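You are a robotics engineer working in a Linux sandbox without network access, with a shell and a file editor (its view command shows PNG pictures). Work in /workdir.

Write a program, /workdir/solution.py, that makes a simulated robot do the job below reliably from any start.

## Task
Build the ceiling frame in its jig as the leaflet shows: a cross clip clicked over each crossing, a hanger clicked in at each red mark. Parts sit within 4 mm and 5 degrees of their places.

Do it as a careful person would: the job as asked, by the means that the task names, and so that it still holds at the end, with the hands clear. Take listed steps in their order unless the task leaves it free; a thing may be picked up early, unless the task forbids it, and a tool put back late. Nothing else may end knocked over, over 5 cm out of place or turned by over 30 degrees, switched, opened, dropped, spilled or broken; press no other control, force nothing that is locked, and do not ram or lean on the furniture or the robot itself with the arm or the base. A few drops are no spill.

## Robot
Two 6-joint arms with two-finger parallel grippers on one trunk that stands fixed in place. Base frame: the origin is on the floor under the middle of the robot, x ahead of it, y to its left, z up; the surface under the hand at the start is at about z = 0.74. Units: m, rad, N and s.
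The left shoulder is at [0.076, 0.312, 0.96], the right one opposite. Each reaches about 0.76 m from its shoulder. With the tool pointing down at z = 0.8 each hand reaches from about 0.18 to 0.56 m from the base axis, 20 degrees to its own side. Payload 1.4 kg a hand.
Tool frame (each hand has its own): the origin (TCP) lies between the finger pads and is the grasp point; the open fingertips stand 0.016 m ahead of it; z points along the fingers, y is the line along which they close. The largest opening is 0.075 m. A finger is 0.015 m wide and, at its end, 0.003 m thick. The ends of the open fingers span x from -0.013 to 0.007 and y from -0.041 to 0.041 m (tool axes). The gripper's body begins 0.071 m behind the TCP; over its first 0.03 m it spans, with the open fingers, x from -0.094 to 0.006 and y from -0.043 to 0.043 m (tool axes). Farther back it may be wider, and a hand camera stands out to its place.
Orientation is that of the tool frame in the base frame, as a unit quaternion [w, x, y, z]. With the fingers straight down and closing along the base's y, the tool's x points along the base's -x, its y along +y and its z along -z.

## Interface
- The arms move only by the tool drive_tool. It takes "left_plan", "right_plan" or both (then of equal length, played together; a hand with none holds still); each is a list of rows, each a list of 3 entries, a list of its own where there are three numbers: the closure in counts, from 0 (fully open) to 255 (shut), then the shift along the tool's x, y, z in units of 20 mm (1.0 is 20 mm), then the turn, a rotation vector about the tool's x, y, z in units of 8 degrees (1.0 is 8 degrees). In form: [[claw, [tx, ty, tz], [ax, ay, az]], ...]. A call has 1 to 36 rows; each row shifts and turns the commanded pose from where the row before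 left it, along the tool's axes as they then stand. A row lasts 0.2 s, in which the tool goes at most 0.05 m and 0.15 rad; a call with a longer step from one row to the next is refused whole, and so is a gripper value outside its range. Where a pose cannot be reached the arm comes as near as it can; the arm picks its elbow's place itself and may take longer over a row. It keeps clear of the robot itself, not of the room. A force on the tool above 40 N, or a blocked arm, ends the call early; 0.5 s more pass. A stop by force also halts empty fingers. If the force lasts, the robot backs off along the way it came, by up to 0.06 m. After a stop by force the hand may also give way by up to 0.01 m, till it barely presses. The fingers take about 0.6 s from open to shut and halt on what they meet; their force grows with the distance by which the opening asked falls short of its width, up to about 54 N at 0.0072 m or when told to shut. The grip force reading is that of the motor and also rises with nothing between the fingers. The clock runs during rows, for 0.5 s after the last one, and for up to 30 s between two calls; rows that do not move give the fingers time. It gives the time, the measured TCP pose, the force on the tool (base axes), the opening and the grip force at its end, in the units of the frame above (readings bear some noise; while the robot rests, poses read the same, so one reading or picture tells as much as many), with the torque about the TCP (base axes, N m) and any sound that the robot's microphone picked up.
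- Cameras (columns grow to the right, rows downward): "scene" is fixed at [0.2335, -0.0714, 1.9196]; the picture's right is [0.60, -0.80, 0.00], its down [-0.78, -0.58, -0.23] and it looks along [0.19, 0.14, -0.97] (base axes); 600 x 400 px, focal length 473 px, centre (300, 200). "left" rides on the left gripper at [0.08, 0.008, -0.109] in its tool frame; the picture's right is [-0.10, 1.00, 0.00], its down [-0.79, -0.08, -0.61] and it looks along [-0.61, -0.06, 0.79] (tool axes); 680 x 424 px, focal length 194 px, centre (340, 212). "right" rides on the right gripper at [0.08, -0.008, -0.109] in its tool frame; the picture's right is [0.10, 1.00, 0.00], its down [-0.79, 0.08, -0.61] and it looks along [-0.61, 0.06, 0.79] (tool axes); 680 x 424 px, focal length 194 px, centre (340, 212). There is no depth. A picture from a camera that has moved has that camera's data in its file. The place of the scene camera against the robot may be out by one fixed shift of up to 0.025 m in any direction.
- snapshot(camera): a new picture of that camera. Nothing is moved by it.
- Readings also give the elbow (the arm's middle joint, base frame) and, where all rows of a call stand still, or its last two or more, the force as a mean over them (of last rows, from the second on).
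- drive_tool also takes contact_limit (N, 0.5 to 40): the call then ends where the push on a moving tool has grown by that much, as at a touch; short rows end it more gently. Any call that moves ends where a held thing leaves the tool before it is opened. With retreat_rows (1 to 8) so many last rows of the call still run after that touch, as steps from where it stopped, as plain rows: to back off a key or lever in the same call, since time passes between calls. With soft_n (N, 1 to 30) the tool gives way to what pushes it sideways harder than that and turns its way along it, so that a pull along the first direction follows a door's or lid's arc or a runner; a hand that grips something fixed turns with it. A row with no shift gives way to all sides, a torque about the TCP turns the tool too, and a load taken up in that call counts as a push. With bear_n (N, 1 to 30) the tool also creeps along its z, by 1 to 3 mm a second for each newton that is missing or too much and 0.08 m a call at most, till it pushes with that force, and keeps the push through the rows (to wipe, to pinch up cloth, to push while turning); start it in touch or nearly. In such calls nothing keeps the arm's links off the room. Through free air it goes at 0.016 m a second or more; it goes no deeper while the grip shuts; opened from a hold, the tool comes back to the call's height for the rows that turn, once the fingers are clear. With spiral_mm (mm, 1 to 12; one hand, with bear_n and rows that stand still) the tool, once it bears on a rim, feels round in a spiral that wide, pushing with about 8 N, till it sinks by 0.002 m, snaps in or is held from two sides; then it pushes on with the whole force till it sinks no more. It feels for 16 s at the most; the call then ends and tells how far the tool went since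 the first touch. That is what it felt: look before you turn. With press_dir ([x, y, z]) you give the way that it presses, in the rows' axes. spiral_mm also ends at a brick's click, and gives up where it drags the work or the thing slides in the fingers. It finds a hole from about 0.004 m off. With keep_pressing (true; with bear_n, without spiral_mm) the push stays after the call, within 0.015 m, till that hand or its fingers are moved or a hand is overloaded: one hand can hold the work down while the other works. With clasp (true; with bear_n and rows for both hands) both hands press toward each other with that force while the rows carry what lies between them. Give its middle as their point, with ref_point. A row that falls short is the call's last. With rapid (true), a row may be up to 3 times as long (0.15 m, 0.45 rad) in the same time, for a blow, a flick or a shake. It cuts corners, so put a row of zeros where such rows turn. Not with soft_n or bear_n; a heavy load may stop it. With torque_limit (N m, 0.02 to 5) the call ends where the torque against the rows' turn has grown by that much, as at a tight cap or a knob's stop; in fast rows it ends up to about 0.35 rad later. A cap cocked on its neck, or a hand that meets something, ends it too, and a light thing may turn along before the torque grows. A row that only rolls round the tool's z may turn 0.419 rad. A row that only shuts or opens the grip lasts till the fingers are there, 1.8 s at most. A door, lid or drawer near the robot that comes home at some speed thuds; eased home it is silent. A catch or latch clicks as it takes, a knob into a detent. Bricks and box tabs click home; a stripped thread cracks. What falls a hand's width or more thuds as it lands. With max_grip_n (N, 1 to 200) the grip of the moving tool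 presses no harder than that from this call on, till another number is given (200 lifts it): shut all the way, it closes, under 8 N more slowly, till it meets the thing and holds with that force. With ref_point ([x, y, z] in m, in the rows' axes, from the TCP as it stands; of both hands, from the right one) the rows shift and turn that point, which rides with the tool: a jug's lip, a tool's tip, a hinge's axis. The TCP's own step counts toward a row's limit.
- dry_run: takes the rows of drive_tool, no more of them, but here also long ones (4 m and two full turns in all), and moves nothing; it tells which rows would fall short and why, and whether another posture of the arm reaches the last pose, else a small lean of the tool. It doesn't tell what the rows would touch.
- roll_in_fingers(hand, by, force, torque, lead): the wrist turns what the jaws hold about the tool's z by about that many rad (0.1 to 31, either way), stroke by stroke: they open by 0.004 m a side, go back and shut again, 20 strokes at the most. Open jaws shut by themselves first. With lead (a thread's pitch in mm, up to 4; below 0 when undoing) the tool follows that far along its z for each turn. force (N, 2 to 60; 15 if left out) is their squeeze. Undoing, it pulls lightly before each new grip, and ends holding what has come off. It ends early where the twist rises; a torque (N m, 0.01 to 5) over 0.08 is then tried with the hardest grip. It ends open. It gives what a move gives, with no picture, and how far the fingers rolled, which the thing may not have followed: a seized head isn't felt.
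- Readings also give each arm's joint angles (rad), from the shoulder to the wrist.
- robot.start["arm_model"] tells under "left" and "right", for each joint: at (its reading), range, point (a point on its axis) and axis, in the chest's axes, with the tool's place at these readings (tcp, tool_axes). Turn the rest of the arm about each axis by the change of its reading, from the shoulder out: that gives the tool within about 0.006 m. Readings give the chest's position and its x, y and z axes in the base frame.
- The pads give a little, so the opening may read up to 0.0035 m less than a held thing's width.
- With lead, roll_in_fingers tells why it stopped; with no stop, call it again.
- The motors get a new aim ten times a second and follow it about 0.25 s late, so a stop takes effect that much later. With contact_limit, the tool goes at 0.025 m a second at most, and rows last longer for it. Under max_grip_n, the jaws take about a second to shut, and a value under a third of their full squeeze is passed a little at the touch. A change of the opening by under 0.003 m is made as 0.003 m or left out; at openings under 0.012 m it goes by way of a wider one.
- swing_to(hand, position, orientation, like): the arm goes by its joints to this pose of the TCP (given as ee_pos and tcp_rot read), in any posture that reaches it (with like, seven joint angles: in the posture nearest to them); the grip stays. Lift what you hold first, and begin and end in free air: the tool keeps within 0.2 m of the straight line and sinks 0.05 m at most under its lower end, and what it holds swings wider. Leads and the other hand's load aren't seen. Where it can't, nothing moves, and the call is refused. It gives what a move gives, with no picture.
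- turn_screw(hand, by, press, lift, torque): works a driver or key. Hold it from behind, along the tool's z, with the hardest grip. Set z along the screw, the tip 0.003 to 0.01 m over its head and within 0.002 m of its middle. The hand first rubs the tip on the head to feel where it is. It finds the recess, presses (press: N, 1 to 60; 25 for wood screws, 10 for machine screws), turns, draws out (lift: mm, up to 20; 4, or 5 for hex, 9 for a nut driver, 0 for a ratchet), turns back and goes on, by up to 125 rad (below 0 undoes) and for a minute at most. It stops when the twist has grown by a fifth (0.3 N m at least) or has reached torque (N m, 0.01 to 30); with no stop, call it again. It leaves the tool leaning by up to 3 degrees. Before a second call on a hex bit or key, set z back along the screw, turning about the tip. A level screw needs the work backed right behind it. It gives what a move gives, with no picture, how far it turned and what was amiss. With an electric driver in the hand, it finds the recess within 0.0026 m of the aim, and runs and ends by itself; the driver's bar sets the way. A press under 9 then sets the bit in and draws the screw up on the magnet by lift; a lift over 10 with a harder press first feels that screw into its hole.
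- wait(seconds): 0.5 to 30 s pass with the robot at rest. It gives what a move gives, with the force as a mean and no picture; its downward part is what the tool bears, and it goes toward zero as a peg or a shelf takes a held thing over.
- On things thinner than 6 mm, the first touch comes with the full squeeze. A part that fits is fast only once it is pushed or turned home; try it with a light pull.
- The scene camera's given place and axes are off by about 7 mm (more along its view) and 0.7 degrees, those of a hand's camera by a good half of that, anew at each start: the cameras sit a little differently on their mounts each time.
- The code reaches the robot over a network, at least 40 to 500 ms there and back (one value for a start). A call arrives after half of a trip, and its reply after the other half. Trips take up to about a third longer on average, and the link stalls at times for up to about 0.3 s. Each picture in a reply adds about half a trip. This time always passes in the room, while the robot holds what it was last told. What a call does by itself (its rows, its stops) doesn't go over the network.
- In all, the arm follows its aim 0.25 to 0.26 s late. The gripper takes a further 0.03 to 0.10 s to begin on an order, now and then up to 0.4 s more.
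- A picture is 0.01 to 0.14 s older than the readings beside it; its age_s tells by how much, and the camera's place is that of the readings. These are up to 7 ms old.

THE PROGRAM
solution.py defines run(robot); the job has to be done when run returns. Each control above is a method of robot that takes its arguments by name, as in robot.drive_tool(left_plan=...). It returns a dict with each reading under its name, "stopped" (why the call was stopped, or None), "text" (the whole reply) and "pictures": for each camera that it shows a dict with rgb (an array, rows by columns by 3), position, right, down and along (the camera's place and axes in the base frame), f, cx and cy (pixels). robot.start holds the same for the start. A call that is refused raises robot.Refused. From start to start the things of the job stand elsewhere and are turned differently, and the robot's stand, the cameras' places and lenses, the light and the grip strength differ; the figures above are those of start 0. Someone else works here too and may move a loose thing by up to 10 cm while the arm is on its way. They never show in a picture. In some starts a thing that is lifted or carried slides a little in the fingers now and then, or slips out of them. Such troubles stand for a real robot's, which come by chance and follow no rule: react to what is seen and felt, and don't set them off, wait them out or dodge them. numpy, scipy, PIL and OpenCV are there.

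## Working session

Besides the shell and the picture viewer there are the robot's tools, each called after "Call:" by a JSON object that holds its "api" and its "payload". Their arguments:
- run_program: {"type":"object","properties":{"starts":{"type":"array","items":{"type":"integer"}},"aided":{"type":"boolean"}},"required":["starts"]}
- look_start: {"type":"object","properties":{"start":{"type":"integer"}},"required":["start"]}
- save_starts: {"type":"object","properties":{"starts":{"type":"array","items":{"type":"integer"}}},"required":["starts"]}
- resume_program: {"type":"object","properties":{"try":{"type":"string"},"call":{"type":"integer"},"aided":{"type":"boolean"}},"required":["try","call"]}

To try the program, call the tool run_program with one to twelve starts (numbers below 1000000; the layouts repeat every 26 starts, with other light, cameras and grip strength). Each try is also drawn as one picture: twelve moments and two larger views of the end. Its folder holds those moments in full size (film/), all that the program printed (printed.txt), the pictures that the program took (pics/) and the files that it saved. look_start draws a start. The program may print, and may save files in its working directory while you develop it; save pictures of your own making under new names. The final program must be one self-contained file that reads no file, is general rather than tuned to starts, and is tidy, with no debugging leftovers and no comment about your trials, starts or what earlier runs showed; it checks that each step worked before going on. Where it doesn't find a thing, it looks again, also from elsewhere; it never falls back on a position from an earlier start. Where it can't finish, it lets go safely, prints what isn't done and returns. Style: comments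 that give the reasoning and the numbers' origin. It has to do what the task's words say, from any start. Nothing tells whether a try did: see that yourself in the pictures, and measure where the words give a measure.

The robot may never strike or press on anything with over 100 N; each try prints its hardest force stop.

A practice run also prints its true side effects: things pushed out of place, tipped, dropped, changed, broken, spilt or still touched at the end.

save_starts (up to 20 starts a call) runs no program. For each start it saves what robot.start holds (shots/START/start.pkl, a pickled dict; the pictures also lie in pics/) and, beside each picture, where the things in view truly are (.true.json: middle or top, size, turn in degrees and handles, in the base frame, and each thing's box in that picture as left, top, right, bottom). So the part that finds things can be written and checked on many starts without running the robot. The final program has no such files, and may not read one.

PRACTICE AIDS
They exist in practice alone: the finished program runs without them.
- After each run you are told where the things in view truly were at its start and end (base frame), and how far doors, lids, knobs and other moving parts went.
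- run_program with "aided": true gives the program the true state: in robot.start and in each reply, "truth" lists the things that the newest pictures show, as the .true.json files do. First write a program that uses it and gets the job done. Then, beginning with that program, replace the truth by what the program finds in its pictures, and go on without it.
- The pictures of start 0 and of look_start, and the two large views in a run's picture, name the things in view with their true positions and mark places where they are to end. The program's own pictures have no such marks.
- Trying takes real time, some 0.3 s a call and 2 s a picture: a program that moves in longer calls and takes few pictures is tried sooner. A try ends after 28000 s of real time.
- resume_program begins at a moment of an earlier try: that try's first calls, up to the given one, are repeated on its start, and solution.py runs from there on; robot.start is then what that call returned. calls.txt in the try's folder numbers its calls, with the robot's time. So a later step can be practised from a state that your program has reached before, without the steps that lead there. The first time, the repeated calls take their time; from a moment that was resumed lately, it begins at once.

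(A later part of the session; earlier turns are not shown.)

Call:
{"api": "run_program", "payload": {"starts": [72,98,78,79,80,83,84,60,38,39,40,41]}}

```text
start 72: the program ran to its end; ended at 2042 s after 873 calls; force stops 0; side effects: none; picture: runs/022_start72/film.png
truly, at the start (base frame, m): short ceiling channel middle [0.42, 0.212, 0.749], turned 4.0 degrees; short ceiling channel middle [0.45, 0.35, 0.749], turned 2.0 degrees; short ceiling channel middle [0.435, 0.493, 0.749], turned -149.0 degrees; long ceiling channel middle [0.465, -0.275, 0.749], turned -1.0 degrees; long ceiling channel middle [0.443, -0.344, 0.749], turned 0.0 degrees; gold cross clip middle [0.593, 0.247, 0.755], turned 55.0 degrees; gold cross clip middle [0.651, 0.154, 0.755], turned -126.0 degrees; gold cross clip middle [0.63, 0.0, 0.755], turned 129.0 degrees; gold cross clip middle [0.64, -0.077, 0.755], turned -7.0 degrees; gold cross clip middle [0.638, -0.152, 0.755], turned 158.0 degrees; gold cross clip middle [0.649, -0.226, 0.755], turned 1.0 degrees; ceiling hanger middle [0.371, -0.505, 0.753], turned -167.0 degrees; ceiling hanger middle [0.36, -0.416, 0.753], turned -10.0 degrees; ceiling hanger middle [0.496, -0.57, 0.753], turned -88.0 degrees; ceiling hanger middle [0.637, -0.517, 0.753], turned 13.0 degrees
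truly, at the end (base frame, m): short ceiling channel middle [0.435, 0.101, 0.761], turned 0.0 degrees; short ceiling channel middle [0.435, -0.024, 0.761], turned -180.0 degrees; short ceiling channel middle [0.435, -0.15, 0.761], turned 180.0 degrees; long ceiling channel middle [0.375, -0.024, 0.779], turned 90.0 degrees; long ceiling channel middle [0.495, -0.025, 0.779], turned 90.0 degrees; gold cross clip middle [0.375, -0.024, 0.775], turned -1.0 degrees; gold cross clip middle [0.375, -0.15, 0.775], turned 179.0 degrees; gold cross clip middle [0.495, 0.101, 0.775], turned 0.0 degrees; gold cross clip middle [0.495, -0.024, 0.775], turned 179.0 degrees; gold cross clip middle [0.495, -0.15, 0.775], turned 180.0 degrees; gold cross clip middle [0.375, 0.101, 0.775], turned -1.0 degrees; ceiling hanger middle [0.495, -0.087, 0.825], turned -91.0 degrees; ceiling hanger middle [0.495, 0.038, 0.825], turned -91.0 degrees; ceiling hanger middle [0.375, -0.087, 0.825], turned -90.0 degrees; ceiling hanger middle [0.375, 0.038, 0.825], turned -91.0 degrees
Trouble: stopped in row 5 (left hand): the held thing left the tool; the commanded pose is now the measured one
Trouble: a hanger is not where it was
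Trouble: stopped in row 1 (left hand): the held thing left the tool; the commanded pose is now the measured one
Trouble: a clip is not where it was
Trouble: a clip has slid in the fingers
Trouble: a clip has slid in the fingers
Trouble: a clip has slid in the fingers
Trouble: a clip has slid in the fingers
The frame is built.

start 98: the program ran to its end; ended at 2037 s after 948 calls; force stops 0; side effects: none; picture: runs/022_start98/film.png
truly, at the start (base frame, m): short ceiling channel middle [0.42, 0.212, 0.749], turned 4.0 degrees; short ceiling channel middle [0.45, 0.35, 0.749], turned 2.0 degrees; short ceiling channel middle [0.435, 0.493, 0.749], turned -149.0 degrees; long ceiling channel middle [0.465, -0.275, 0.749], turned -1.0 degrees; long ceiling channel middle [0.443, -0.344, 0.749], turned 0.0 degrees; gold cross clip middle [0.593, 0.247, 0.755], turned 55.0 degrees; gold cross clip middle [0.651, 0.154, 0.755], turned -126.0 degrees; gold cross clip middle [0.63, 0.0, 0.755], turned 129.0 degrees; gold cross clip middle [0.64, -0.077, 0.755], turned -7.0 degrees; gold cross clip middle [0.638, -0.152, 0.755], turned 158.0 degrees; gold cross clip middle [0.649, -0.226, 0.755], turned 1.0 degrees; ceiling hanger middle [0.371, -0.505, 0.753], turned -167.0 degrees; ceiling hanger middle [0.36, -0.416, 0.753], turned -10.0 degrees; ceiling hanger middle [0.496, -0.57, 0.753], turned -88.0 degrees; ceiling hanger middle [0.637, -0.517, 0.753], turned 13.0 degrees
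truly, at the end (base frame, m): short ceiling channel middle [0.436, -0.024, 0.761], turned 0.0 degrees; short ceiling channel middle [0.436, 0.1, 0.761], turned 0.0 degrees; short ceiling channel middle [0.436, -0.149, 0.761], turned 180.0 degrees; long ceiling channel middle [0.496, -0.024, 0.779], turned 90.0 degrees; long ceiling channel middle [0.376, -0.025, 0.779], turned 90.0 degrees; gold cross clip middle [0.376, -0.024, 0.775], turned -1.0 degrees; gold cross clip middle [0.376, -0.149, 0.775], turned 179.0 degrees; gold cross clip middle [0.496, 0.1, 0.775], turned 180.0 degrees; gold cross clip middle [0.496, -0.024, 0.775], turned 180.0 degrees; gold cross clip middle [0.496, -0.149, 0.775], turned 0.0 degrees; gold cross clip middle [0.376, 0.1, 0.775], turned 0.0 degrees; ceiling hanger middle [0.496, -0.087, 0.825], turned 90.0 degrees; ceiling hanger middle [0.496, 0.038, 0.825], turned -90.0 degrees; ceiling hanger middle [0.376, -0.087, 0.825], turned 90.0 degrees; ceiling hanger middle [0.376, 0.038, 0.825], turned -91.0 degrees
Trouble: a hanger is not where it was
Trouble: a clip has slid in the fingers
Trouble: a clip does not go in
Trouble: the fingers did not close on a hanger
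The frame is built.

start 78: the program ran to its end; ended at 1359 s after 678 calls; force stops 0; side effects: none; picture: runs/022_start78/film.png
truly, at the start (base frame, m): short ceiling channel middle [0.416, 0.362, 0.749], turned 2.0 degrees; short ceiling channel middle [0.547, 0.457, 0.749], turned 4.0 degrees; short ceiling channel middle [0.398, 0.575, 0.749], turned -23.0 degrees; long ceiling channel middle [0.453, -0.115, 0.749], turned 172.0 degrees; long ceiling channel middle [0.443, -0.219, 0.749], turned -5.0 degrees; gold cross clip middle [0.614, 0.365, 0.755], turned -84.0 degrees; gold cross clip middle [0.641, 0.269, 0.755], turned -32.0 degrees; gold cross clip middle [0.64, 0.162, 0.755], turned 19.0 degrees; gold cross clip middle [0.63, 0.09, 0.755], turned 16.0 degrees; gold cross clip middle [0.636, -0.01, 0.755], turned 3.0 degrees; gold cross clip middle [0.734, -0.083, 0.755], turned -179.0 degrees; ceiling hanger middle [0.357, -0.317, 0.753], turned -167.0 degrees; ceiling hanger middle [0.408, -0.42, 0.753], turned -138.0 degrees; ceiling hanger middle [0.468, -0.387, 0.753], turned 80.0 degrees; ceiling hanger middle [0.722, -0.264, 0.753], turned 28.0 degrees
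truly, at the end (base frame, m): short ceiling channel middle [0.436, 0.001, 0.761], turned 0.0 degrees; short ceiling channel middle [0.436, 0.249, 0.761], turned 0.0 degrees; short ceiling channel middle [0.435, 0.124, 0.761], turned 0.0 degrees; long ceiling channel middle [0.376, 0.126, 0.779], turned -90.0 degrees; long ceiling channel middle [0.496, 0.125, 0.779], turned 90.0 degrees; gold cross clip middle [0.376, 0.0, 0.775], turned 179.0 degrees; gold cross clip middle [0.375, 0.124, 0.775], turned -180.0 degrees; gold cross clip middle [0.376, 0.249, 0.775], turned 0.0 degrees; gold cross clip middle [0.496, 0.249, 0.775], turned 179.0 degrees; gold cross clip middle [0.496, 0.001, 0.775], turned 0.0 degrees; gold cross clip middle [0.495, 0.124, 0.775], turned 180.0 degrees; ceiling hanger middle [0.496, 0.062, 0.825], turned 90.0 degrees; ceiling hanger middle [0.495, 0.187, 0.825], turned -89.0 degrees; ceiling hanger middle [0.376, 0.063, 0.825], turned -90.0 degrees; ceiling hanger middle [0.376, 0.188, 0.825], turned 91.0 degrees
Trouble: a hanger has slid in the fingers
Trouble: a hanger has slid in the fingers
Trouble: the hand does not get to its place
Trouble: a hanger is not where it was
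Trouble: stopped in row 6 (right hand): the held thing left the tool; the commanded pose is now the measured one
The frame is built.

start 79: the program ran to its end; ended at 1073 s after 613 calls; force stops 0; side effects: none; picture: runs/022_start79/film.png
truly, at the start (base frame, m): short ceiling channel middle [0.5, 0.309, 0.749], turned 176.0 degrees; short ceiling channel middle [0.446, 0.419, 0.749], turned 171.0 degrees; short ceiling channel middle [0.486, 0.548, 0.749], turned -169.0 degrees; long ceiling channel middle [0.444, -0.178, 0.749], turned 2.0 degrees; long ceiling channel middle [0.47, -0.272, 0.749], turned -3.0 degrees; gold cross clip middle [0.635, 0.448, 0.755], turned 87.0 degrees; gold cross clip middle [0.622, 0.22, 0.755], turned -53.0 degrees; gold cross clip middle [0.641, 0.112, 0.755], turned -2.0 degrees; gold cross clip middle [0.668, 0.04, 0.755], turned 20.0 degrees; gold cross clip middle [0.658, -0.035, 0.755], turned -127.0 degrees; gold cross clip middle [0.671, -0.132, 0.755], turned -41.0 degrees; ceiling hanger middle [0.282, -0.384, 0.753], turned -106.0 degrees; ceiling hanger middle [0.374, -0.397, 0.753], turned 88.0 degrees; ceiling hanger middle [0.456, -0.397, 0.753], turned 22.0 degrees; ceiling hanger middle [0.681, -0.377, 0.753], turned 129.0 degrees
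truly, at the end (base frame, m): short ceiling channel middle [0.435, -0.05, 0.761], turned -180.0 degrees; short ceiling channel middle [0.435, 0.076, 0.761], turned -180.0 degrees; short ceiling channel middle [0.435, 0.201, 0.761], turned -180.0 degrees; long ceiling channel middle [0.375, 0.076, 0.779], turned 90.0 degrees; long ceiling channel middle [0.495, 0.075, 0.779], turned 90.0 degrees; gold cross clip middle [0.375, -0.05, 0.775], turned 0.0 degrees; gold cross clip middle [0.375, 0.076, 0.775], turned 179.0 degrees; gold cross clip middle [0.375, 0.2, 0.775], turned 180.0 degrees; gold cross clip middle [0.495, 0.201, 0.775], turned 0.0 degrees; gold cross clip middle [0.495, 0.076, 0.775], turned 179.0 degrees; gold cross clip middle [0.495, -0.05, 0.775], turned 1.0 degrees; ceiling hanger middle [0.375, 0.013, 0.825], turned 90.0 degrees; ceiling hanger middle [0.495, 0.137, 0.825], turned -89.0 degrees; ceiling hanger middle [0.375, 0.138, 0.825], turned 90.0 degrees; ceiling hanger middle [0.495, 0.012, 0.825], turned -90.0 degrees
Trouble: the fingers did not close on a hanger
The frame is built.

start 80: the program ran to its end; ended at 1189 s after 658 calls; force stops 0; side effects: none; picture: runs/022_start80/film.png
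truly, at the start (base frame, m): short ceiling channel middle [0.414, 0.39, 0.749], turned -1.0 degrees; short ceiling channel middle [0.451, 0.46, 0.749], turned 0.0 degrees; short ceiling channel middle [0.423, 0.627, 0.749], turned -69.0 degrees; long ceiling channel middle [0.452, -0.11, 0.749], turned 1.0 degrees; long ceiling channel middle [0.451, -0.2, 0.749], turned -2.0 degrees; gold cross clip middle [0.646, 0.38, 0.755], turned 11.0 degrees; gold cross clip middle [0.671, 0.265, 0.755], turned -2.0 degrees; gold cross clip middle [0.67, 0.163, 0.755], turned 167.0 degrees; gold cross clip middle [0.631, 0.069, 0.755], turned 98.0 degrees; gold cross clip middle [0.648, -0.011, 0.755], turned 79.0 degrees; gold cross clip middle [0.701, -0.141, 0.755], turned -53.0 degrees; ceiling hanger middle [0.353, -0.312, 0.753], turned 149.0 degrees; ceiling hanger middle [0.457, -0.354, 0.753], turned -147.0 degrees; ceiling hanger middle [0.497, -0.28, 0.753], turned 10.0 degrees; ceiling hanger middle [0.635, -0.331, 0.753], turned -100.0 degrees
truly, at the end (base frame, m): short ceiling channel middle [0.435, 0.251, 0.761], turned 0.0 degrees; short ceiling channel middle [0.435, 0.125, 0.761], turned 0.0 degrees; short ceiling channel middle [0.435, 0.001, 0.761], turned -180.0 degrees; long ceiling channel middle [0.375, 0.126, 0.779], turned 90.0 degrees; long ceiling channel middle [0.495, 0.126, 0.779], turned 90.0 degrees; gold cross clip middle [0.375, 0.126, 0.775], turned 180.0 degrees; gold cross clip middle [0.375, 0.251, 0.775], turned 180.0 degrees; gold cross clip middle [0.495, 0.001, 0.775], turned -1.0 degrees; gold cross clip middle [0.495, 0.251, 0.775], turned -1.0 degrees; gold cross clip middle [0.495, 0.125, 0.775], turned -1.0 degrees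; ceiling hanger middle [0.495, 0.063, 0.825], turned -90.0 degrees; ceiling hanger middle [0.495, 0.188, 0.825], turned -89.0 degrees; ceiling hanger middle [0.375, 0.188, 0.825], turned 91.0 degrees; ceiling hanger middle [0.375, 0.063, 0.825], turned -92.0 degrees
Trouble: stopped in row 6 (left hand): the held thing left the tool; the commanded pose is now the measured one
Trouble: stopped in row 2 (left hand): the held thing left the tool; the commanded pose is now the measured one
Trouble: stopped in row 2 (right hand): the held thing left the tool; the commanded pose is now the measured one
Trouble: stopped in row 1 (right hand): the held thing left the tool; the commanded pose is now the measured one
The frame is built.

start 83: the program ran to its end; ended at 1188 s after 683 calls; force stops 0; side effects: none; picture: runs/022_start83/film.png
truly, at the start (base frame, m): short ceiling channel middle [0.427, 0.27, 0.749], turned -4.0 degrees; short ceiling channel middle [0.461, 0.347, 0.749], turned 0.0 degrees; short ceiling channel middle [0.512, 0.512, 0.749], turned -174.0 degrees; long ceiling channel middle [0.516, -0.219, 0.749], turned 2.0 degrees; long ceiling channel middle [0.486, -0.316, 0.749], turned -179.0 degrees; gold cross clip middle [0.631, 0.294, 0.755], turned -18.0 degrees; gold cross clip middle [0.631, 0.166, 0.755], turned 154.0 degrees; gold cross clip middle [0.66, 0.082, 0.755], turned 163.0 degrees; gold cross clip middle [0.646, -0.022, 0.755], turned 15.0 degrees; gold cross clip middle [0.681, -0.113, 0.755], turned -96.0 degrees; gold cross clip middle [0.606, -0.13, 0.755], turned 114.0 degrees; ceiling hanger middle [0.344, -0.466, 0.753], turned 76.0 degrees; ceiling hanger middle [0.393, -0.428, 0.753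], turned -119.0 degrees; ceiling hanger middle [0.52, -0.398, 0.753], turned -14.0 degrees; ceiling hanger middle [0.59, -0.482, 0.753], turned 179.0 degrees
truly, at the end (base frame, m): short ceiling channel middle [0.435, -0.1, 0.761], turned 0.0 degrees; short ceiling channel middle [0.434, 0.15, 0.761], turned 0.0 degrees; short ceiling channel middle [0.435, 0.026, 0.761], turned -180.0 degrees; long ceiling channel middle [0.495, 0.026, 0.779], turned 90.0 degrees; long ceiling channel middle [0.375, 0.025, 0.779], turned -90.0 degrees; gold cross clip middle [0.375, 0.026, 0.775], turned 180.0 degrees; gold cross clip middle [0.374, 0.15, 0.775], turned 0.0 degrees; gold cross clip middle [0.494, 0.151, 0.775], turned 180.0 degrees; gold cross clip middle [0.495, 0.026, 0.775], turned 179.0 degrees; gold cross clip middle [0.495, -0.1, 0.775], turned 0.0 degrees; gold cross clip middle [0.375, -0.1, 0.775], turned -179.0 degrees; ceiling hanger middle [0.495, 0.088, 0.825], turned -89.0 degrees; ceiling hanger middle [0.375, -0.038, 0.825], turned 90.0 degrees; ceiling hanger middle [0.375, 0.087, 0.825], turned -90.0 degrees; ceiling hanger middle [0.495, -0.037, 0.825], turned 90.0 degrees
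Trouble: no room for the planned grip
The frame is built.

start 84: the program ran to its end; ended at 1131 s after 609 calls; force stops 0; side effects: none; picture: runs/022_start84/film.png
truly, at the start (base frame, m): short ceiling channel middle [0.428, 0.387, 0.749], turned 2.0 degrees; short ceiling channel middle [0.438, 0.457, 0.749], turned -1.0 degrees; short ceiling channel middle [0.605, 0.622, 0.749], turned 116.0 degrees; long ceiling channel middle [0.495, -0.134, 0.749], turned -3.0 degrees; long ceiling channel middle [0.437, -0.214, 0.749], turned 3.0 degrees; gold cross clip middle [0.665, 0.344, 0.755], turned -114.0 degrees; gold cross clip middle [0.623, 0.245, 0.755], turned -87.0 degrees; gold cross clip middle [0.669, 0.182, 0.755], turned 3.0 degrees; gold cross clip middle [0.641, 0.091, 0.755], turned 53.0 degrees; gold cross clip middle [0.674, -0.021, 0.755], turned 10.0 degrees; gold cross clip middle [0.594, -0.054, 0.755], turned -100.0 degrees; ceiling hanger middle [0.31, -0.307, 0.753], turned -150.0 degrees; ceiling hanger middle [0.315, -0.382, 0.753], turned -99.0 degrees; ceiling hanger middle [0.448, -0.358, 0.753], turned 76.0 degrees; ceiling hanger middle [0.551, -0.326, 0.753], turned 159.0 degrees
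truly, at the end (base frame, m): short ceiling channel middle [0.436, -0.001, 0.761], turned 0.0 degrees; short ceiling channel middle [0.436, 0.125, 0.761], turned 0.0 degrees; short ceiling channel middle [0.436, 0.251, 0.761], turned 0.0 degrees; long ceiling channel middle [0.376, 0.125, 0.779], turned 90.0 degrees; long ceiling channel middle [0.496, 0.126, 0.779], turned 90.0 degrees; gold cross clip middle [0.376, 0.125, 0.775], turned 180.0 degrees; gold cross clip middle [0.376, -0.001, 0.775], turned 180.0 degrees; gold cross clip middle [0.496, 0.125, 0.775], turned 0.0 degrees; gold cross clip middle [0.376, 0.251, 0.775], turned -1.0 degrees; gold cross clip middle [0.496, 0.251, 0.775], turned 0.0 degrees; gold cross clip middle [0.496, -0.001, 0.775], turned 0.0 degrees; ceiling hanger middle [0.376, 0.187, 0.825], turned 91.0 degrees; ceiling hanger middle [0.376, 0.062, 0.825], turned 90.0 degrees; ceiling hanger middle [0.496, 0.063, 0.825], turned -90.0 degrees; ceiling hanger middle [0.496, 0.188, 0.825], turned 90.0 degrees
Trouble: a clip is not where it was
Trouble: the fingers did not close on a hanger
The frame is built.

start 60: the program ran to its end; ended at 1033 s after 598 calls; force stops 0; side effects: none; picture: runs/022_start60/film.png
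truly, at the start (base frame, m): short ceiling channel middle [0.396, 0.387, 0.749], turned 0.0 degrees; short ceiling channel middle [0.41, 0.481, 0.749], turned -6.0 degrees; short ceiling channel middle [0.492, 0.586, 0.749], turned -177.0 degrees; long ceiling channel middle [0.448, -0.108, 0.749], turned -2.0 degrees; long ceiling channel middle [0.538, -0.211, 0.749], turned -2.0 degrees; gold cross clip middle [0.62, 0.412, 0.755], turned 135.0 degrees; gold cross clip middle [0.647, 0.297, 0.755], turned 52.0 degrees; gold cross clip middle [0.679, 0.22, 0.755], turned 160.0 degrees; gold cross clip middle [0.666, 0.132, 0.755], turned 112.0 degrees; gold cross clip middle [0.649, 0.04, 0.755], turned -66.0 degrees; gold cross clip middle [0.665, -0.073, 0.755], turned 134.0 degrees; ceiling hanger middle [0.348, -0.369, 0.753], turned -8.0 degrees; ceiling hanger middle [0.498, -0.31, 0.792], turned -115.0 degrees; ceiling hanger middle [0.439, -0.33, 0.753], turned 89.0 degrees; ceiling hanger middle [0.563, -0.361, 0.753], turned -95.0 degrees
truly, at the end (base frame, m): short ceiling channel middle [0.435, 0.0, 0.761], turned 0.0 degrees; short ceiling channel middle [0.435, 0.125, 0.761], turned 0.0 degrees; short ceiling channel middle [0.434, 0.251, 0.761], turned -180.0 degrees; long ceiling channel middle [0.374, 0.125, 0.779], turned 90.0 degrees; long ceiling channel middle [0.495, 0.126, 0.779], turned 90.0 degrees; gold cross clip middle [0.375, -0.001, 0.775], turned -1.0 degrees; gold cross clip middle [0.375, 0.124, 0.775], turned 0.0 degrees; gold cross clip middle [0.374, 0.251, 0.775], turned 179.0 degrees; gold cross clip middle [0.494, 0.251, 0.775], turned 0.0 degrees; gold cross clip middle [0.495, 0.0, 0.775], turned 1.0 degrees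; gold cross clip middle [0.495, 0.125, 0.775], turned 180.0 degrees; ceiling hanger middle [0.374, 0.063, 0.825], turned -90.0 degrees; ceiling hanger middle [0.495, 0.188, 0.825], turned 90.0 degrees; ceiling hanger middle [0.495, 0.063, 0.825], turned 90.0 degrees; ceiling hanger middle [0.374, 0.188, 0.825], turned -89.0 degrees
The frame is built.

start 38: the program ran to its end; ended at 1083 s after 561 calls; force stops 0; side effects: none; picture: runs/022_start38/film.png
truly, at the start (base frame, m): short ceiling channel middle [0.38, 0.275, 0.749], turned 1.0 degrees; short ceiling channel middle [0.565, 0.452, 0.749], turned -131.0 degrees; short ceiling channel middle [0.334, 0.47, 0.749], turned 106.0 degrees; long ceiling channel middle [0.436, -0.224, 0.749], turned 0.0 degrees; long ceiling channel middle [0.435, -0.291, 0.749], turned 0.0 degrees; gold cross clip middle [0.609, 0.28, 0.755], turned 52.0 degrees; gold cross clip middle [0.578, 0.146, 0.755], turned 7.0 degrees; gold cross clip middle [0.56, 0.08, 0.755], turned -137.0 degrees; gold cross clip middle [0.595, -0.02, 0.755], turned 108.0 degrees; gold cross clip middle [0.595, -0.103, 0.755], turned 25.0 degrees; gold cross clip middle [0.621, -0.172, 0.755], turned -1.0 degrees; ceiling hanger middle [0.258, -0.4, 0.753], turned -113.0 degrees; ceiling hanger middle [0.398, -0.491, 0.753], turned -99.0 degrees; ceiling hanger middle [0.443, -0.405, 0.753], turned -83.0 degrees; ceiling hanger middle [0.548, -0.429, 0.753], turned -92.0 degrees
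truly, at the end (base frame, m): short ceiling channel middle [0.384, 0.026, 0.761], turned 0.0 degrees; short ceiling channel middle [0.384, -0.1, 0.761], turned -180.0 degrees; short ceiling channel middle [0.384, 0.15, 0.761], turned 0.0 degrees; long ceiling channel middle [0.444, 0.026, 0.779], turned 90.0 degrees; long ceiling channel middle [0.324, 0.025, 0.779], turned 90.0 degrees; gold cross clip middle [0.324, 0.026, 0.775], turned -1.0 degrees; gold cross clip middle [0.324, 0.15, 0.775], turned 180.0 degrees; gold cross clip middle [0.324, -0.1, 0.775], turned 179.0 degrees; gold cross clip middle [0.444, -0.1, 0.775], turned -180.0 degrees; gold cross clip middle [0.444, 0.026, 0.775], turned -179.0 degrees; gold cross clip middle [0.444, 0.15, 0.775], turned -1.0 degrees; ceiling hanger middle [0.324, 0.087, 0.825], turned -90.0 degrees; ceiling hanger middle [0.444, -0.037, 0.825], turned -90.0 degrees; ceiling hanger middle [0.444, 0.088, 0.825], turned -89.0 degrees; ceiling hanger middle [0.324, -0.038, 0.825], turned -91.0 degrees
The frame is built.

start 39: the program ran to its end; ended at 1244 s after 613 calls; force stops 0; side effects: none; picture: runs/022_start39/film.png
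truly, at the start (base frame, m): short ceiling channel middle [0.392, 0.231, 0.749], turned -6.0 degrees; short ceiling channel middle [0.346, 0.347, 0.749], turned 7.0 degrees; short ceiling channel middle [0.491, 0.495, 0.749], turned -168.0 degrees; long ceiling channel middle [0.419, -0.288, 0.749], turned 0.0 degrees; long ceiling channel middle [0.42, -0.371, 0.749], turned 3.0 degrees; gold cross clip middle [0.636, 0.29, 0.755], turned -141.0 degrees; gold cross clip middle [0.567, 0.192, 0.755], turned -51.0 degrees; gold cross clip middle [0.579, 0.024, 0.755], turned -141.0 degrees; gold cross clip middle [0.573, -0.046, 0.755], turned 12.0 degrees; gold cross clip middle [0.602, -0.128, 0.755], turned 24.0 degrees; gold cross clip middle [0.6, -0.206, 0.755], turned -10.0 degrees; ceiling hanger middle [0.287, -0.461, 0.753], turned -167.0 degrees; ceiling hanger middle [0.405, -0.442, 0.792], turned -90.0 degrees; ceiling hanger middle [0.385, -0.569, 0.753], turned -176.0 degrees; ceiling hanger middle [0.678, -0.389, 0.753], turned 99.0 degrees
truly, at the end (base frame, m): short ceiling channel middle [0.384, 0.1, 0.761], turned 0.0 degrees; short ceiling channel middle [0.384, -0.025, 0.761], turned 0.0 degrees; short ceiling channel middle [0.385, -0.149, 0.761], turned 180.0 degrees; long ceiling channel middle [0.444, -0.025, 0.779], turned 90.0 degrees; long ceiling channel middle [0.324, -0.025, 0.779], turned 90.0 degrees; gold cross clip middle [0.444, -0.025, 0.775], turned 180.0 degrees; gold cross clip middle [0.324, -0.025, 0.775], turned 179.0 degrees; gold cross clip middle [0.324, 0.1, 0.775], turned 179.0 degrees; gold cross clip middle [0.444, 0.1, 0.775], turned 1.0 degrees; gold cross clip middle [0.445, -0.149, 0.775], turned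 1.0 degrees; gold cross clip middle [0.325, -0.149, 0.775], turned 180.0 degrees; ceiling hanger middle [0.324, 0.038, 0.825], turned -90.0 degrees; ceiling hanger middle [0.444, -0.088, 0.825], turned 90.0 degrees; ceiling hanger middle [0.444, 0.037, 0.825], turned -90.0 degrees; ceiling hanger middle [0.324, -0.087, 0.825], turned -90.0 degrees
Trouble: a hanger is not where it was
Trouble: a hanger is not where it was
The frame is built.

start 40: the program ran to its end; ended at 1221 s after 626 calls; force stops 0; side effects: none; picture: runs/022_start40/film.png
truly, at the start (base frame, m): short ceiling channel middle [0.388, 0.273, 0.749], turned 0.0 degrees; short ceiling channel middle [0.557, 0.367, 0.749], turned 4.0 degrees; short ceiling channel middle [0.437, 0.488, 0.749], turned 7.0 degrees; long ceiling channel middle [0.41, -0.212, 0.749], turned -2.0 degrees; long ceiling channel middle [0.391, -0.291, 0.749], turned 3.0 degrees; gold cross clip middle [0.563, 0.274, 0.755], turned 76.0 degrees; gold cross clip middle [0.601, 0.149, 0.755], turned -21.0 degrees; gold cross clip middle [0.576, 0.081, 0.755], turned 1.0 degrees; gold cross clip middle [0.611, -0.011, 0.755], turned -60.0 degrees; gold cross clip middle [0.596, -0.129, 0.755], turned -73.0 degrees; gold cross clip middle [0.665, -0.224, 0.755], turned 25.0 degrees; ceiling hanger middle [0.319, -0.493, 0.753], turned -90.0 degrees; ceiling hanger middle [0.277, -0.366, 0.753], turned 167.0 degrees; ceiling hanger middle [0.57, -0.432, 0.753], turned -37.0 degrees; ceiling hanger middle [0.409, -0.521, 0.753], turned 39.0 degrees
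truly, at the end (base frame, m): short ceiling channel middle [0.385, -0.099, 0.761], turned 0.0 degrees; short ceiling channel middle [0.385, 0.151, 0.761], turned 0.0 degrees; short ceiling channel middle [0.385, 0.025, 0.761], turned 0.0 degrees; long ceiling channel middle [0.445, 0.026, 0.779], turned 90.0 degrees; long ceiling channel middle [0.325, 0.025, 0.779], turned 90.0 degrees; gold cross clip middle [0.325, 0.024, 0.775], turned -1.0 degrees; gold cross clip middle [0.445, 0.151, 0.775], turned 179.0 degrees; gold cross clip middle [0.325, 0.151, 0.775], turned -180.0 degrees; gold cross clip middle [0.445, 0.025, 0.775], turned -1.0 degrees; gold cross clip middle [0.325, -0.099, 0.775], turned 1.0 degrees; gold cross clip middle [0.445, -0.099, 0.775], turned 0.0 degrees; ceiling hanger middle [0.445, -0.037, 0.825], turned -90.0 degrees; ceiling hanger middle [0.445, 0.088, 0.825], turned 90.0 degrees; ceiling hanger middle [0.325, 0.088, 0.825], turned -90.0 degrees; ceiling hanger middle [0.325, -0.037, 0.825], turned 90.0 degrees
Trouble: stopped in row 6 (left hand): the held thing left the tool; the commanded pose is now the measured one
Trouble: a short channel is not where it was
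Trouble: a short channel is not where it was
Trouble: no room for the planned grip
The frame is built.

start 41: the program ran to its end; ended at 1086 s after 520 calls; force stops 0; side effects: none; picture: runs/022_start41/film.png
truly, at the start (base frame, m): short ceiling channel middle [0.347, 0.273, 0.749], turned 3.0 degrees; short ceiling channel middle [0.421, 0.38, 0.749], turned -4.0 degrees; short ceiling channel middle [0.492, 0.47, 0.749], turned -176.0 degrees; long ceiling channel middle [0.369, -0.233, 0.749], turned -1.0 degrees; long ceiling channel middle [0.457, -0.33, 0.749], turned -4.0 degrees; gold cross clip middle [0.539, 0.256, 0.755], turned -56.0 degrees; gold cross clip middle [0.528, 0.185, 0.755], turned 10.0 degrees; gold cross clip middle [0.525, 0.127, 0.755], turned -2.0 degrees; gold cross clip middle [0.524, -0.018, 0.755], turned -3.0 degrees; gold cross clip middle [0.508, -0.098, 0.755], turned -15.0 degrees; gold cross clip middle [0.576, -0.166, 0.755], turned -5.0 degrees; ceiling hanger middle [0.214, -0.441, 0.753], turned 131.0 degrees; ceiling hanger middle [0.32, -0.444, 0.753], turned 32.0 degrees; ceiling hanger middle [0.392, -0.492, 0.753], turned -121.0 degrees; ceiling hanger middle [0.523, -0.49, 0.753], turned -132.0 degrees
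truly, at the end (base frame, m): short ceiling channel middle [0.335, 0.15, 0.761], turned 0.0 degrees; short ceiling channel middle [0.335, -0.1, 0.761], turned 0.0 degrees; short ceiling channel middle [0.335, 0.026, 0.761], turned -180.0 degrees; long ceiling channel middle [0.395, 0.026, 0.779], turned 90.0 degrees; long ceiling channel middle [0.275, 0.025, 0.779], turned 90.0 degrees; gold cross clip middle [0.275, -0.1, 0.775], turned 180.0 degrees; gold cross clip middle [0.275, 0.026, 0.775], turned 0.0 degrees; gold cross clip middle [0.275, 0.15, 0.775], turned 0.0 degrees; gold cross clip middle [0.395, 0.151, 0.775], turned 0.0 degrees; gold cross clip middle [0.395, -0.1, 0.775], turned 1.0 degrees; gold cross clip middle [0.395, 0.026, 0.775], turned -179.0 degrees; ceiling hanger middle [0.275, 0.087, 0.825], turned -89.0 degrees; ceiling hanger middle [0.395, 0.088, 0.825], turned -90.0 degrees; ceiling hanger middle [0.275, -0.038, 0.825], turned 90.0 degrees; ceiling hanger middle [0.395, -0.037, 0.825], turned -90.0 degrees
Trouble: the fingers did not close on a hanger
Trouble: the fingers did not close on a hanger
Trouble: a hanger has slid in the fingers
Trouble: a hanger is not where it was
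The frame is built.
```

View /workdir/runs/022_start80/film.png

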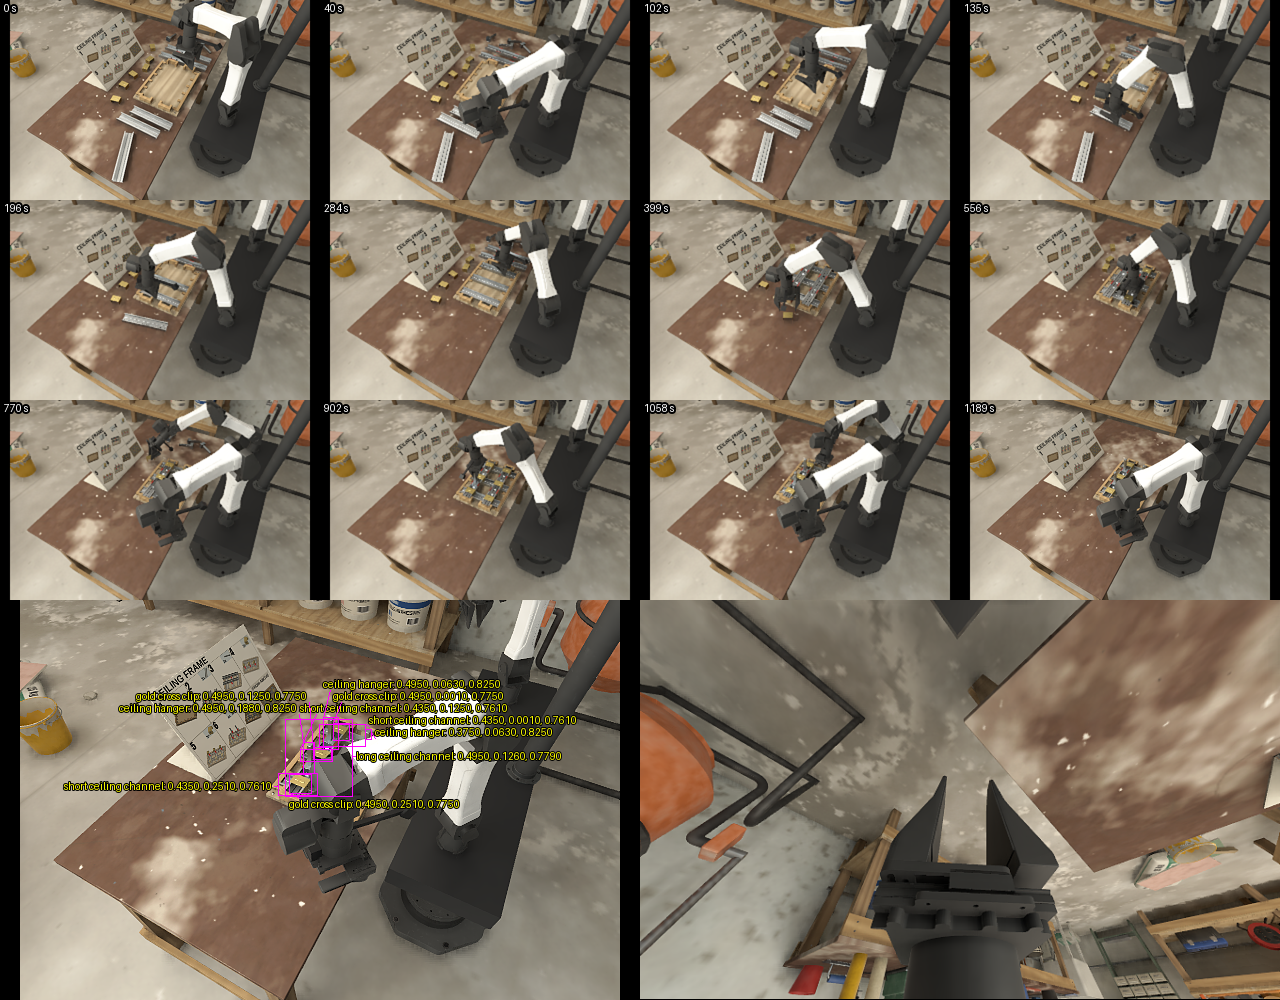

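```bash
cd /workdir; grep "final" runs/022_start80/dev.txt; for s in 72 98; do echo == $s; grep -E "^(picking|to |rake|no choice|>>>)" runs/022_start$s/dev.txt | sed -e 's/  */ /g' | cut -c1-230; done
```

```text
   final long channel 0.83 [1. 1.]
   final long channel 0.79 [0.8 2.1]
   final short channel 0.82 [1.1 1.4]
   final short channel 0.87 [0.4 1.6]
   final clip 0.89 [2.7 2.3]
   final clip 0.88 [0.6 1.4]
   final clip 0.91 [0.7 1.2]
   final clip 0.9 [1.6 3. ]
   final clip 0.89 [1.8 2.6]
   final hanger 0.83 [1.5 0.3]
   final hanger 0.88 [1.2 1.4]
   final hanger 0.88 [1.4 1.3]
   final hanger 0.82 [0.8 0.8]
   final short channel 0.86 [1.9 0.7]
   final clip 0.88 [1.5 2.9]
== 72
picking short channel left [0.456, 0.327, 0.749] lean 0 [-40. 0. 12.] 47
to seat [ 0. 0. 12.] up 1.0 lean 0
>>> [62] Trouble: stopped in row 5 (left hand): the held thing left the tool; the commanded pose is now the measured one
picking short channel right [0.425, -0.048, 0.761] lean 0 [40. 0. 12.] 47
to stopover [-25. 1. 13.] up 1.0 lean 1
picking short channel left [0.399, -0.046, 0.761] lean 15 [-60. 0. 12.] 47
to seat [ 0. 0. 12.] up 1.0 lean 15
picking short channel left [0.449, 0.469, 0.749] lean 8 [-60. 0. 12.] 47
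>>> [117] Trouble: a hanger is not where it was
picking short channel left [0.421, 0.189, 0.749] lean 8 [-60. 0. 12.] 47
to seat [ 0. 125. 12.] up 1.0 lean 7
picking short channel left [0.447, 0.471, 0.749] lean 22 [-60. 0. 12.] 47
to stopover [ -7. 429. 0.] up 1.0 lean 21
>>> [227] Trouble: stopped in row 1 (left hand): the held thing left the tool; the commanded pose is now the measured one
picking short channel left [0.44, 0.463, 0.749] lean 23 [-60. 0. 12.] 47
to seat [ 0. -125. 12.] up 1.0 lean 22
picking long channel right [0.443, -0.299, 0.749] lean 0 [ 0. 0. 12.] 47
to seat [-60. 0. 30.] up 1.0 lean 0
picking long channel right [0.419, -0.366, 0.749] lean 23 [20. 0. 12.] 47
to seat [60. 0. 30.] up 1.0 lean 22
picking clip left [0.594, 0.217, 0.755] lean 15 [ 0. 0. 21.] 52
to seat [-60. 0. 20.] up 1.0 lean 14
picking clip left [0.647, 0.122, 0.755] lean 30 [ 0. 0. 21.] 52
to seat [ -60. -125. 20.] up 1.0 lean 29
picking clip right [0.629, -0.259, 0.755] lean 38 [ 0. 0. 26.] 36
to stopover [-116. 256. 0.] up 1.0 lean 37
picking clip left [0.32, 0.214, 0.755] lean 0 [ 0. 0. 21.] 52
to seat [-60. 125. 20.] up 1.0 lean 1
picking clip left [0.62, -0.032, 0.755] lean 45 [ 0. 0. 27.] 41
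to stopover [ 14. 376. 0.] up 1.0 lean 60
picking clip left [0.455, 0.327, 0.755] lean 0 [ 0. 0. 21.] 52
to seat [ 60. 125. 20.] up 1.0 lean 2
picking clip right [0.621, -0.184, 0.755] lean 35 [25. 0. 26.] 36
to stopover [ -90. -282. 0.] up 1.0 lean 35
picking clip right [0.32, -0.327, 0.755] lean 0 [ 0. 0. 21.] 52
to seat [ 60. -125. 20.] up 1.0 lean 1
picking clip right [0.626, -0.11, 0.755] lean 37 [23. 0. 16.] 36
>>> [486] Trouble: a clip is not where it was
picking clip right [0.606, -0.163, 0.755] lean 37 [ 0. 0. 27.] 36
to stopover [-81. 251. 0.] up 1.0 lean 38
picking clip left [0.356, 0.206, 0.755] lean 22 [ 0. 0. 21.] 52
to seat [60. 0. 20.] up 1.0 lean 21
>>> [535] Trouble: a clip has slid in the fingers
to stopover [-45. 350. 0.] up 1.0 lean 12
picking clip left [0.394, 0.301, 0.755] lean 23 [ 0. 0. 21.] 52
to seat [60. 0. 20.] up 1.0 lean 22
>>> [556] Trouble: a clip has slid in the fingers
to stopover [-68. 375. 0.] up 1.0 lean 13
picking clip left [0.371, 0.329, 0.755] lean 22 [ 0. 0. 21.] 52
to seat [60. 0. 20.] up 1.0 lean 21
>>> [579] Trouble: a clip has slid in the fingers
to stopover [ 91. 456. 0.] up 1.0 lean 9
picking clip left [0.535, 0.404, 0.755] lean 23 [ 0. 0. 21.] 52
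to seat [60. 0. 20.] up 1.0 lean 22
>>> [615] Trouble: a clip has slid in the fingers
to stopover [ 66. 388. 0.] up 1.0 lean 10
picking clip left [0.507, 0.335, 0.755] lean 23 [ 0. 0. 21.] 52
to seat [60. 0. 20.] up 1.0 lean 22
picking hanger right [0.338, -0.526, 0.753] lean 51 [ 0. 0. 60.] 12
to stopover [ -30. -310. 0.] up 1.0 lean 45
picking hanger right [0.378, -0.357, 0.793] lean 15 [ 0. 0. 45.] 15
to seat [ 60. -62. 31.] up 1.0 lean 14
picking hanger right [0.333, -0.435, 0.753] lean 21 [-3. 0. 75.] 12
to stopover [-101. -299. 18.] up -0.1 lean 14
picking hanger right [0.307, -0.404, 0.753] lean 43 [-3. 0. 45.] 12
to stopover [-10. 265. 0.] up 1.0 lean 53
picking hanger left [0.428, 0.219, 0.793] lean 15 [ 0. 0. 60.] 15
to seat [60. 62. 31.] up 1.0 lean 15
picking hanger right [0.461, -0.596, 0.753] lean 16 [ 0. 0. 45.] 12
to stopover [-114. -392. 18.] up -0.1 lean 16
picking hanger right [0.32, -0.392, 0.753] lean 36 [ 0. 0. 60.] 12
to stopover [ -24. -478. 0.] up 1.0 lean 60
picking hanger right [0.377, -0.524, 0.793] lean 0 [ 0. 0. 60.] 15
to seat [-60. -62. 31.] up 1.0 lean 1
picking hanger right [0.607, -0.552, 0.753] lean 39 [-14. 0. 1.] 36
to stopover [-102. 246. 18.] up -0.1 lean 38
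picking hanger left [0.333, 0.257, 0.753] lean 36 [ 0. 0. 60.] 12
to stopover [-56. 447. 0.] up 1.0 lean 60
picking hanger left [0.386, 0.399, 0.793] lean 0 [ 0. 0. 60.] 15
to seat [-60. 62. 31.] up 1.0 lean 1
>>> [873] The frame is built.
== 98
picking short channel left [0.422, 0.189, 0.749] lean 0 [-40. 0. 12.] 47
to seat [ 0. 0. 12.] up 1.0 lean 0
picking short channel left [0.459, 0.323, 0.749] lean 7 [-60. 0. 12.] 47
to seat [ -0. 125. 12.] up 1.0 lean 7
picking short channel left [0.451, 0.469, 0.749] lean 23 [-60. 0. 12.] 47
to seat [ 0. -125. 12.] up 1.0 lean 22
picking long channel right [0.417, -0.367, 0.749] lean 0 [ 0. 0. 12.] 47
to seat [-60. -0. 30.] up 1.0 lean 1
picking long channel right [0.443, -0.299, 0.749] lean 23 [20. 0. 12.] 47
to seat [60. 0. 30.] up 1.0 lean 22
picking clip left [0.596, 0.216, 0.755] lean 15 [ 0. 0. 21.] 52
>>> [170] Trouble: a hanger is not where it was
picking clip left [0.595, 0.216, 0.755] lean 15 [ 0. 0. 21.] 52
to seat [-60. -0. 20.] up 1.0 lean 14
picking clip left [0.648, 0.122, 0.755] lean 30 [ 0. 0. 21.] 52
to seat [ -60. -125. 20.] up 1.0 lean 30
picking clip right [0.629, -0.26, 0.755] lean 38 [ 0. 0. 26.] 36
to stopover [-119. 238. 0.] up 1.0 lean 37
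picking clip left [0.319, 0.195, 0.755] lean 0 [ 0. 0. 21.] 52
to seat [-60. 125. 20.] up 1.0 lean 2
picking clip left [0.621, -0.033, 0.755] lean 38 [23. 0. 16.] 36
to stopover [-11. 358. 0.] up 1.0 lean 38
picking clip left [0.431, 0.311, 0.755] lean 0 [ 0. 0. 21.] 52
to seat [ 60. 125. 20.] up 1.0 lean 1
picking clip right [0.621, -0.184, 0.755] lean 35 [25. 0. 26.] 36
to stopover [ 59. -338. 0.] up 1.0 lean 36
picking clip right [0.466, -0.387, 0.755] lean 0 [ 0. 0. 21.] 52
to seat [ 60. -125. 20.] up 1.0 lean 1
picking clip right [0.627, -0.11, 0.755] lean 38 [23. 0. 16.] 36
to stopover [-69. 266. 0.] up 1.0 lean 37
picking clip left [0.368, 0.22, 0.755] lean 22 [ 0. 0. 21.] 52
to seat [60. 0. 20.] up 1.0 lean 22
>>> [538] Trouble: a clip has slid in the fingers
to stopover [ 35. 282. 0.] up 1.0 lean 14
picking clip left [0.471, 0.23, 0.755] lean 22 [ 0. 0. 21.] 52
to seat [60. 0. 20.] up 1.0 lean 21
>>> [614] Trouble: a clip does not go in
to stopover [-101. 279. 0.] up 1.0 lean 21
picking clip left [0.334, 0.236, 0.755] lean 23 [ 0. -9. 15.] 52
to seat [60. 0. 20.] up 1.0 lean 21
picking hanger right [0.338, -0.526, 0.753] lean 51 [ 0. 0. 60.] 12
to stopover [ 24. -302. 0.] up 1.0 lean 45
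picking hanger right [0.432, -0.351, 0.793] lean 15 [ 0. 0. 45.] 15
to seat [ 60. -62. 31.] up 1.0 lean 13
picking hanger right [0.333, -0.434, 0.753] lean 21 [-3. 0. 75.] 12
to stopover [-112. 265. 0.] up 1.0 lean 77
picking hanger left [0.324, 0.22, 0.793] lean 15 [ 0. 0. 45.] 15
to seat [60. 62. 31.] up 1.0 lean 14
picking hanger right [0.459, -0.594, 0.753] lean 24 [ 0. 0. 45.] 12
to stopover [ -74. -389. 18.] up -0.1 lean 24
picking hanger right [0.313, -0.482, 0.753] lean 43 [-3. 0. 45.] 12
>>> [829] Trouble: the fingers did not close on a hanger
picking hanger right [0.313, -0.483, 0.753] lean 36 [ 0. 0. 75.] 12
to stopover [ -38. -423. 0.] up 1.0 lean 60
picking hanger right [0.361, -0.467, 0.793] lean 0 [ 0. 0. 60.] 15
to seat [-60. -62. 31.] up 1.0 lean 2
picking hanger right [0.604, -0.553, 0.753] lean 39 [-14. 0. 1.] 36
to stopover [-83. 240. 18.] up -0.1 lean 37
picking hanger left [0.376, 0.244, 0.753] lean 36 [ 0. 0. 60.] 12
to stopover [-35. 481. 0.] up 1.0 lean 61
picking hanger left [0.411, 0.43, 0.793] lean 0 [ 0. 0. 60.] 15
to seat [-60. 62. 31.] up 1.0 lean 1
>>> [948] The frame is built.
```

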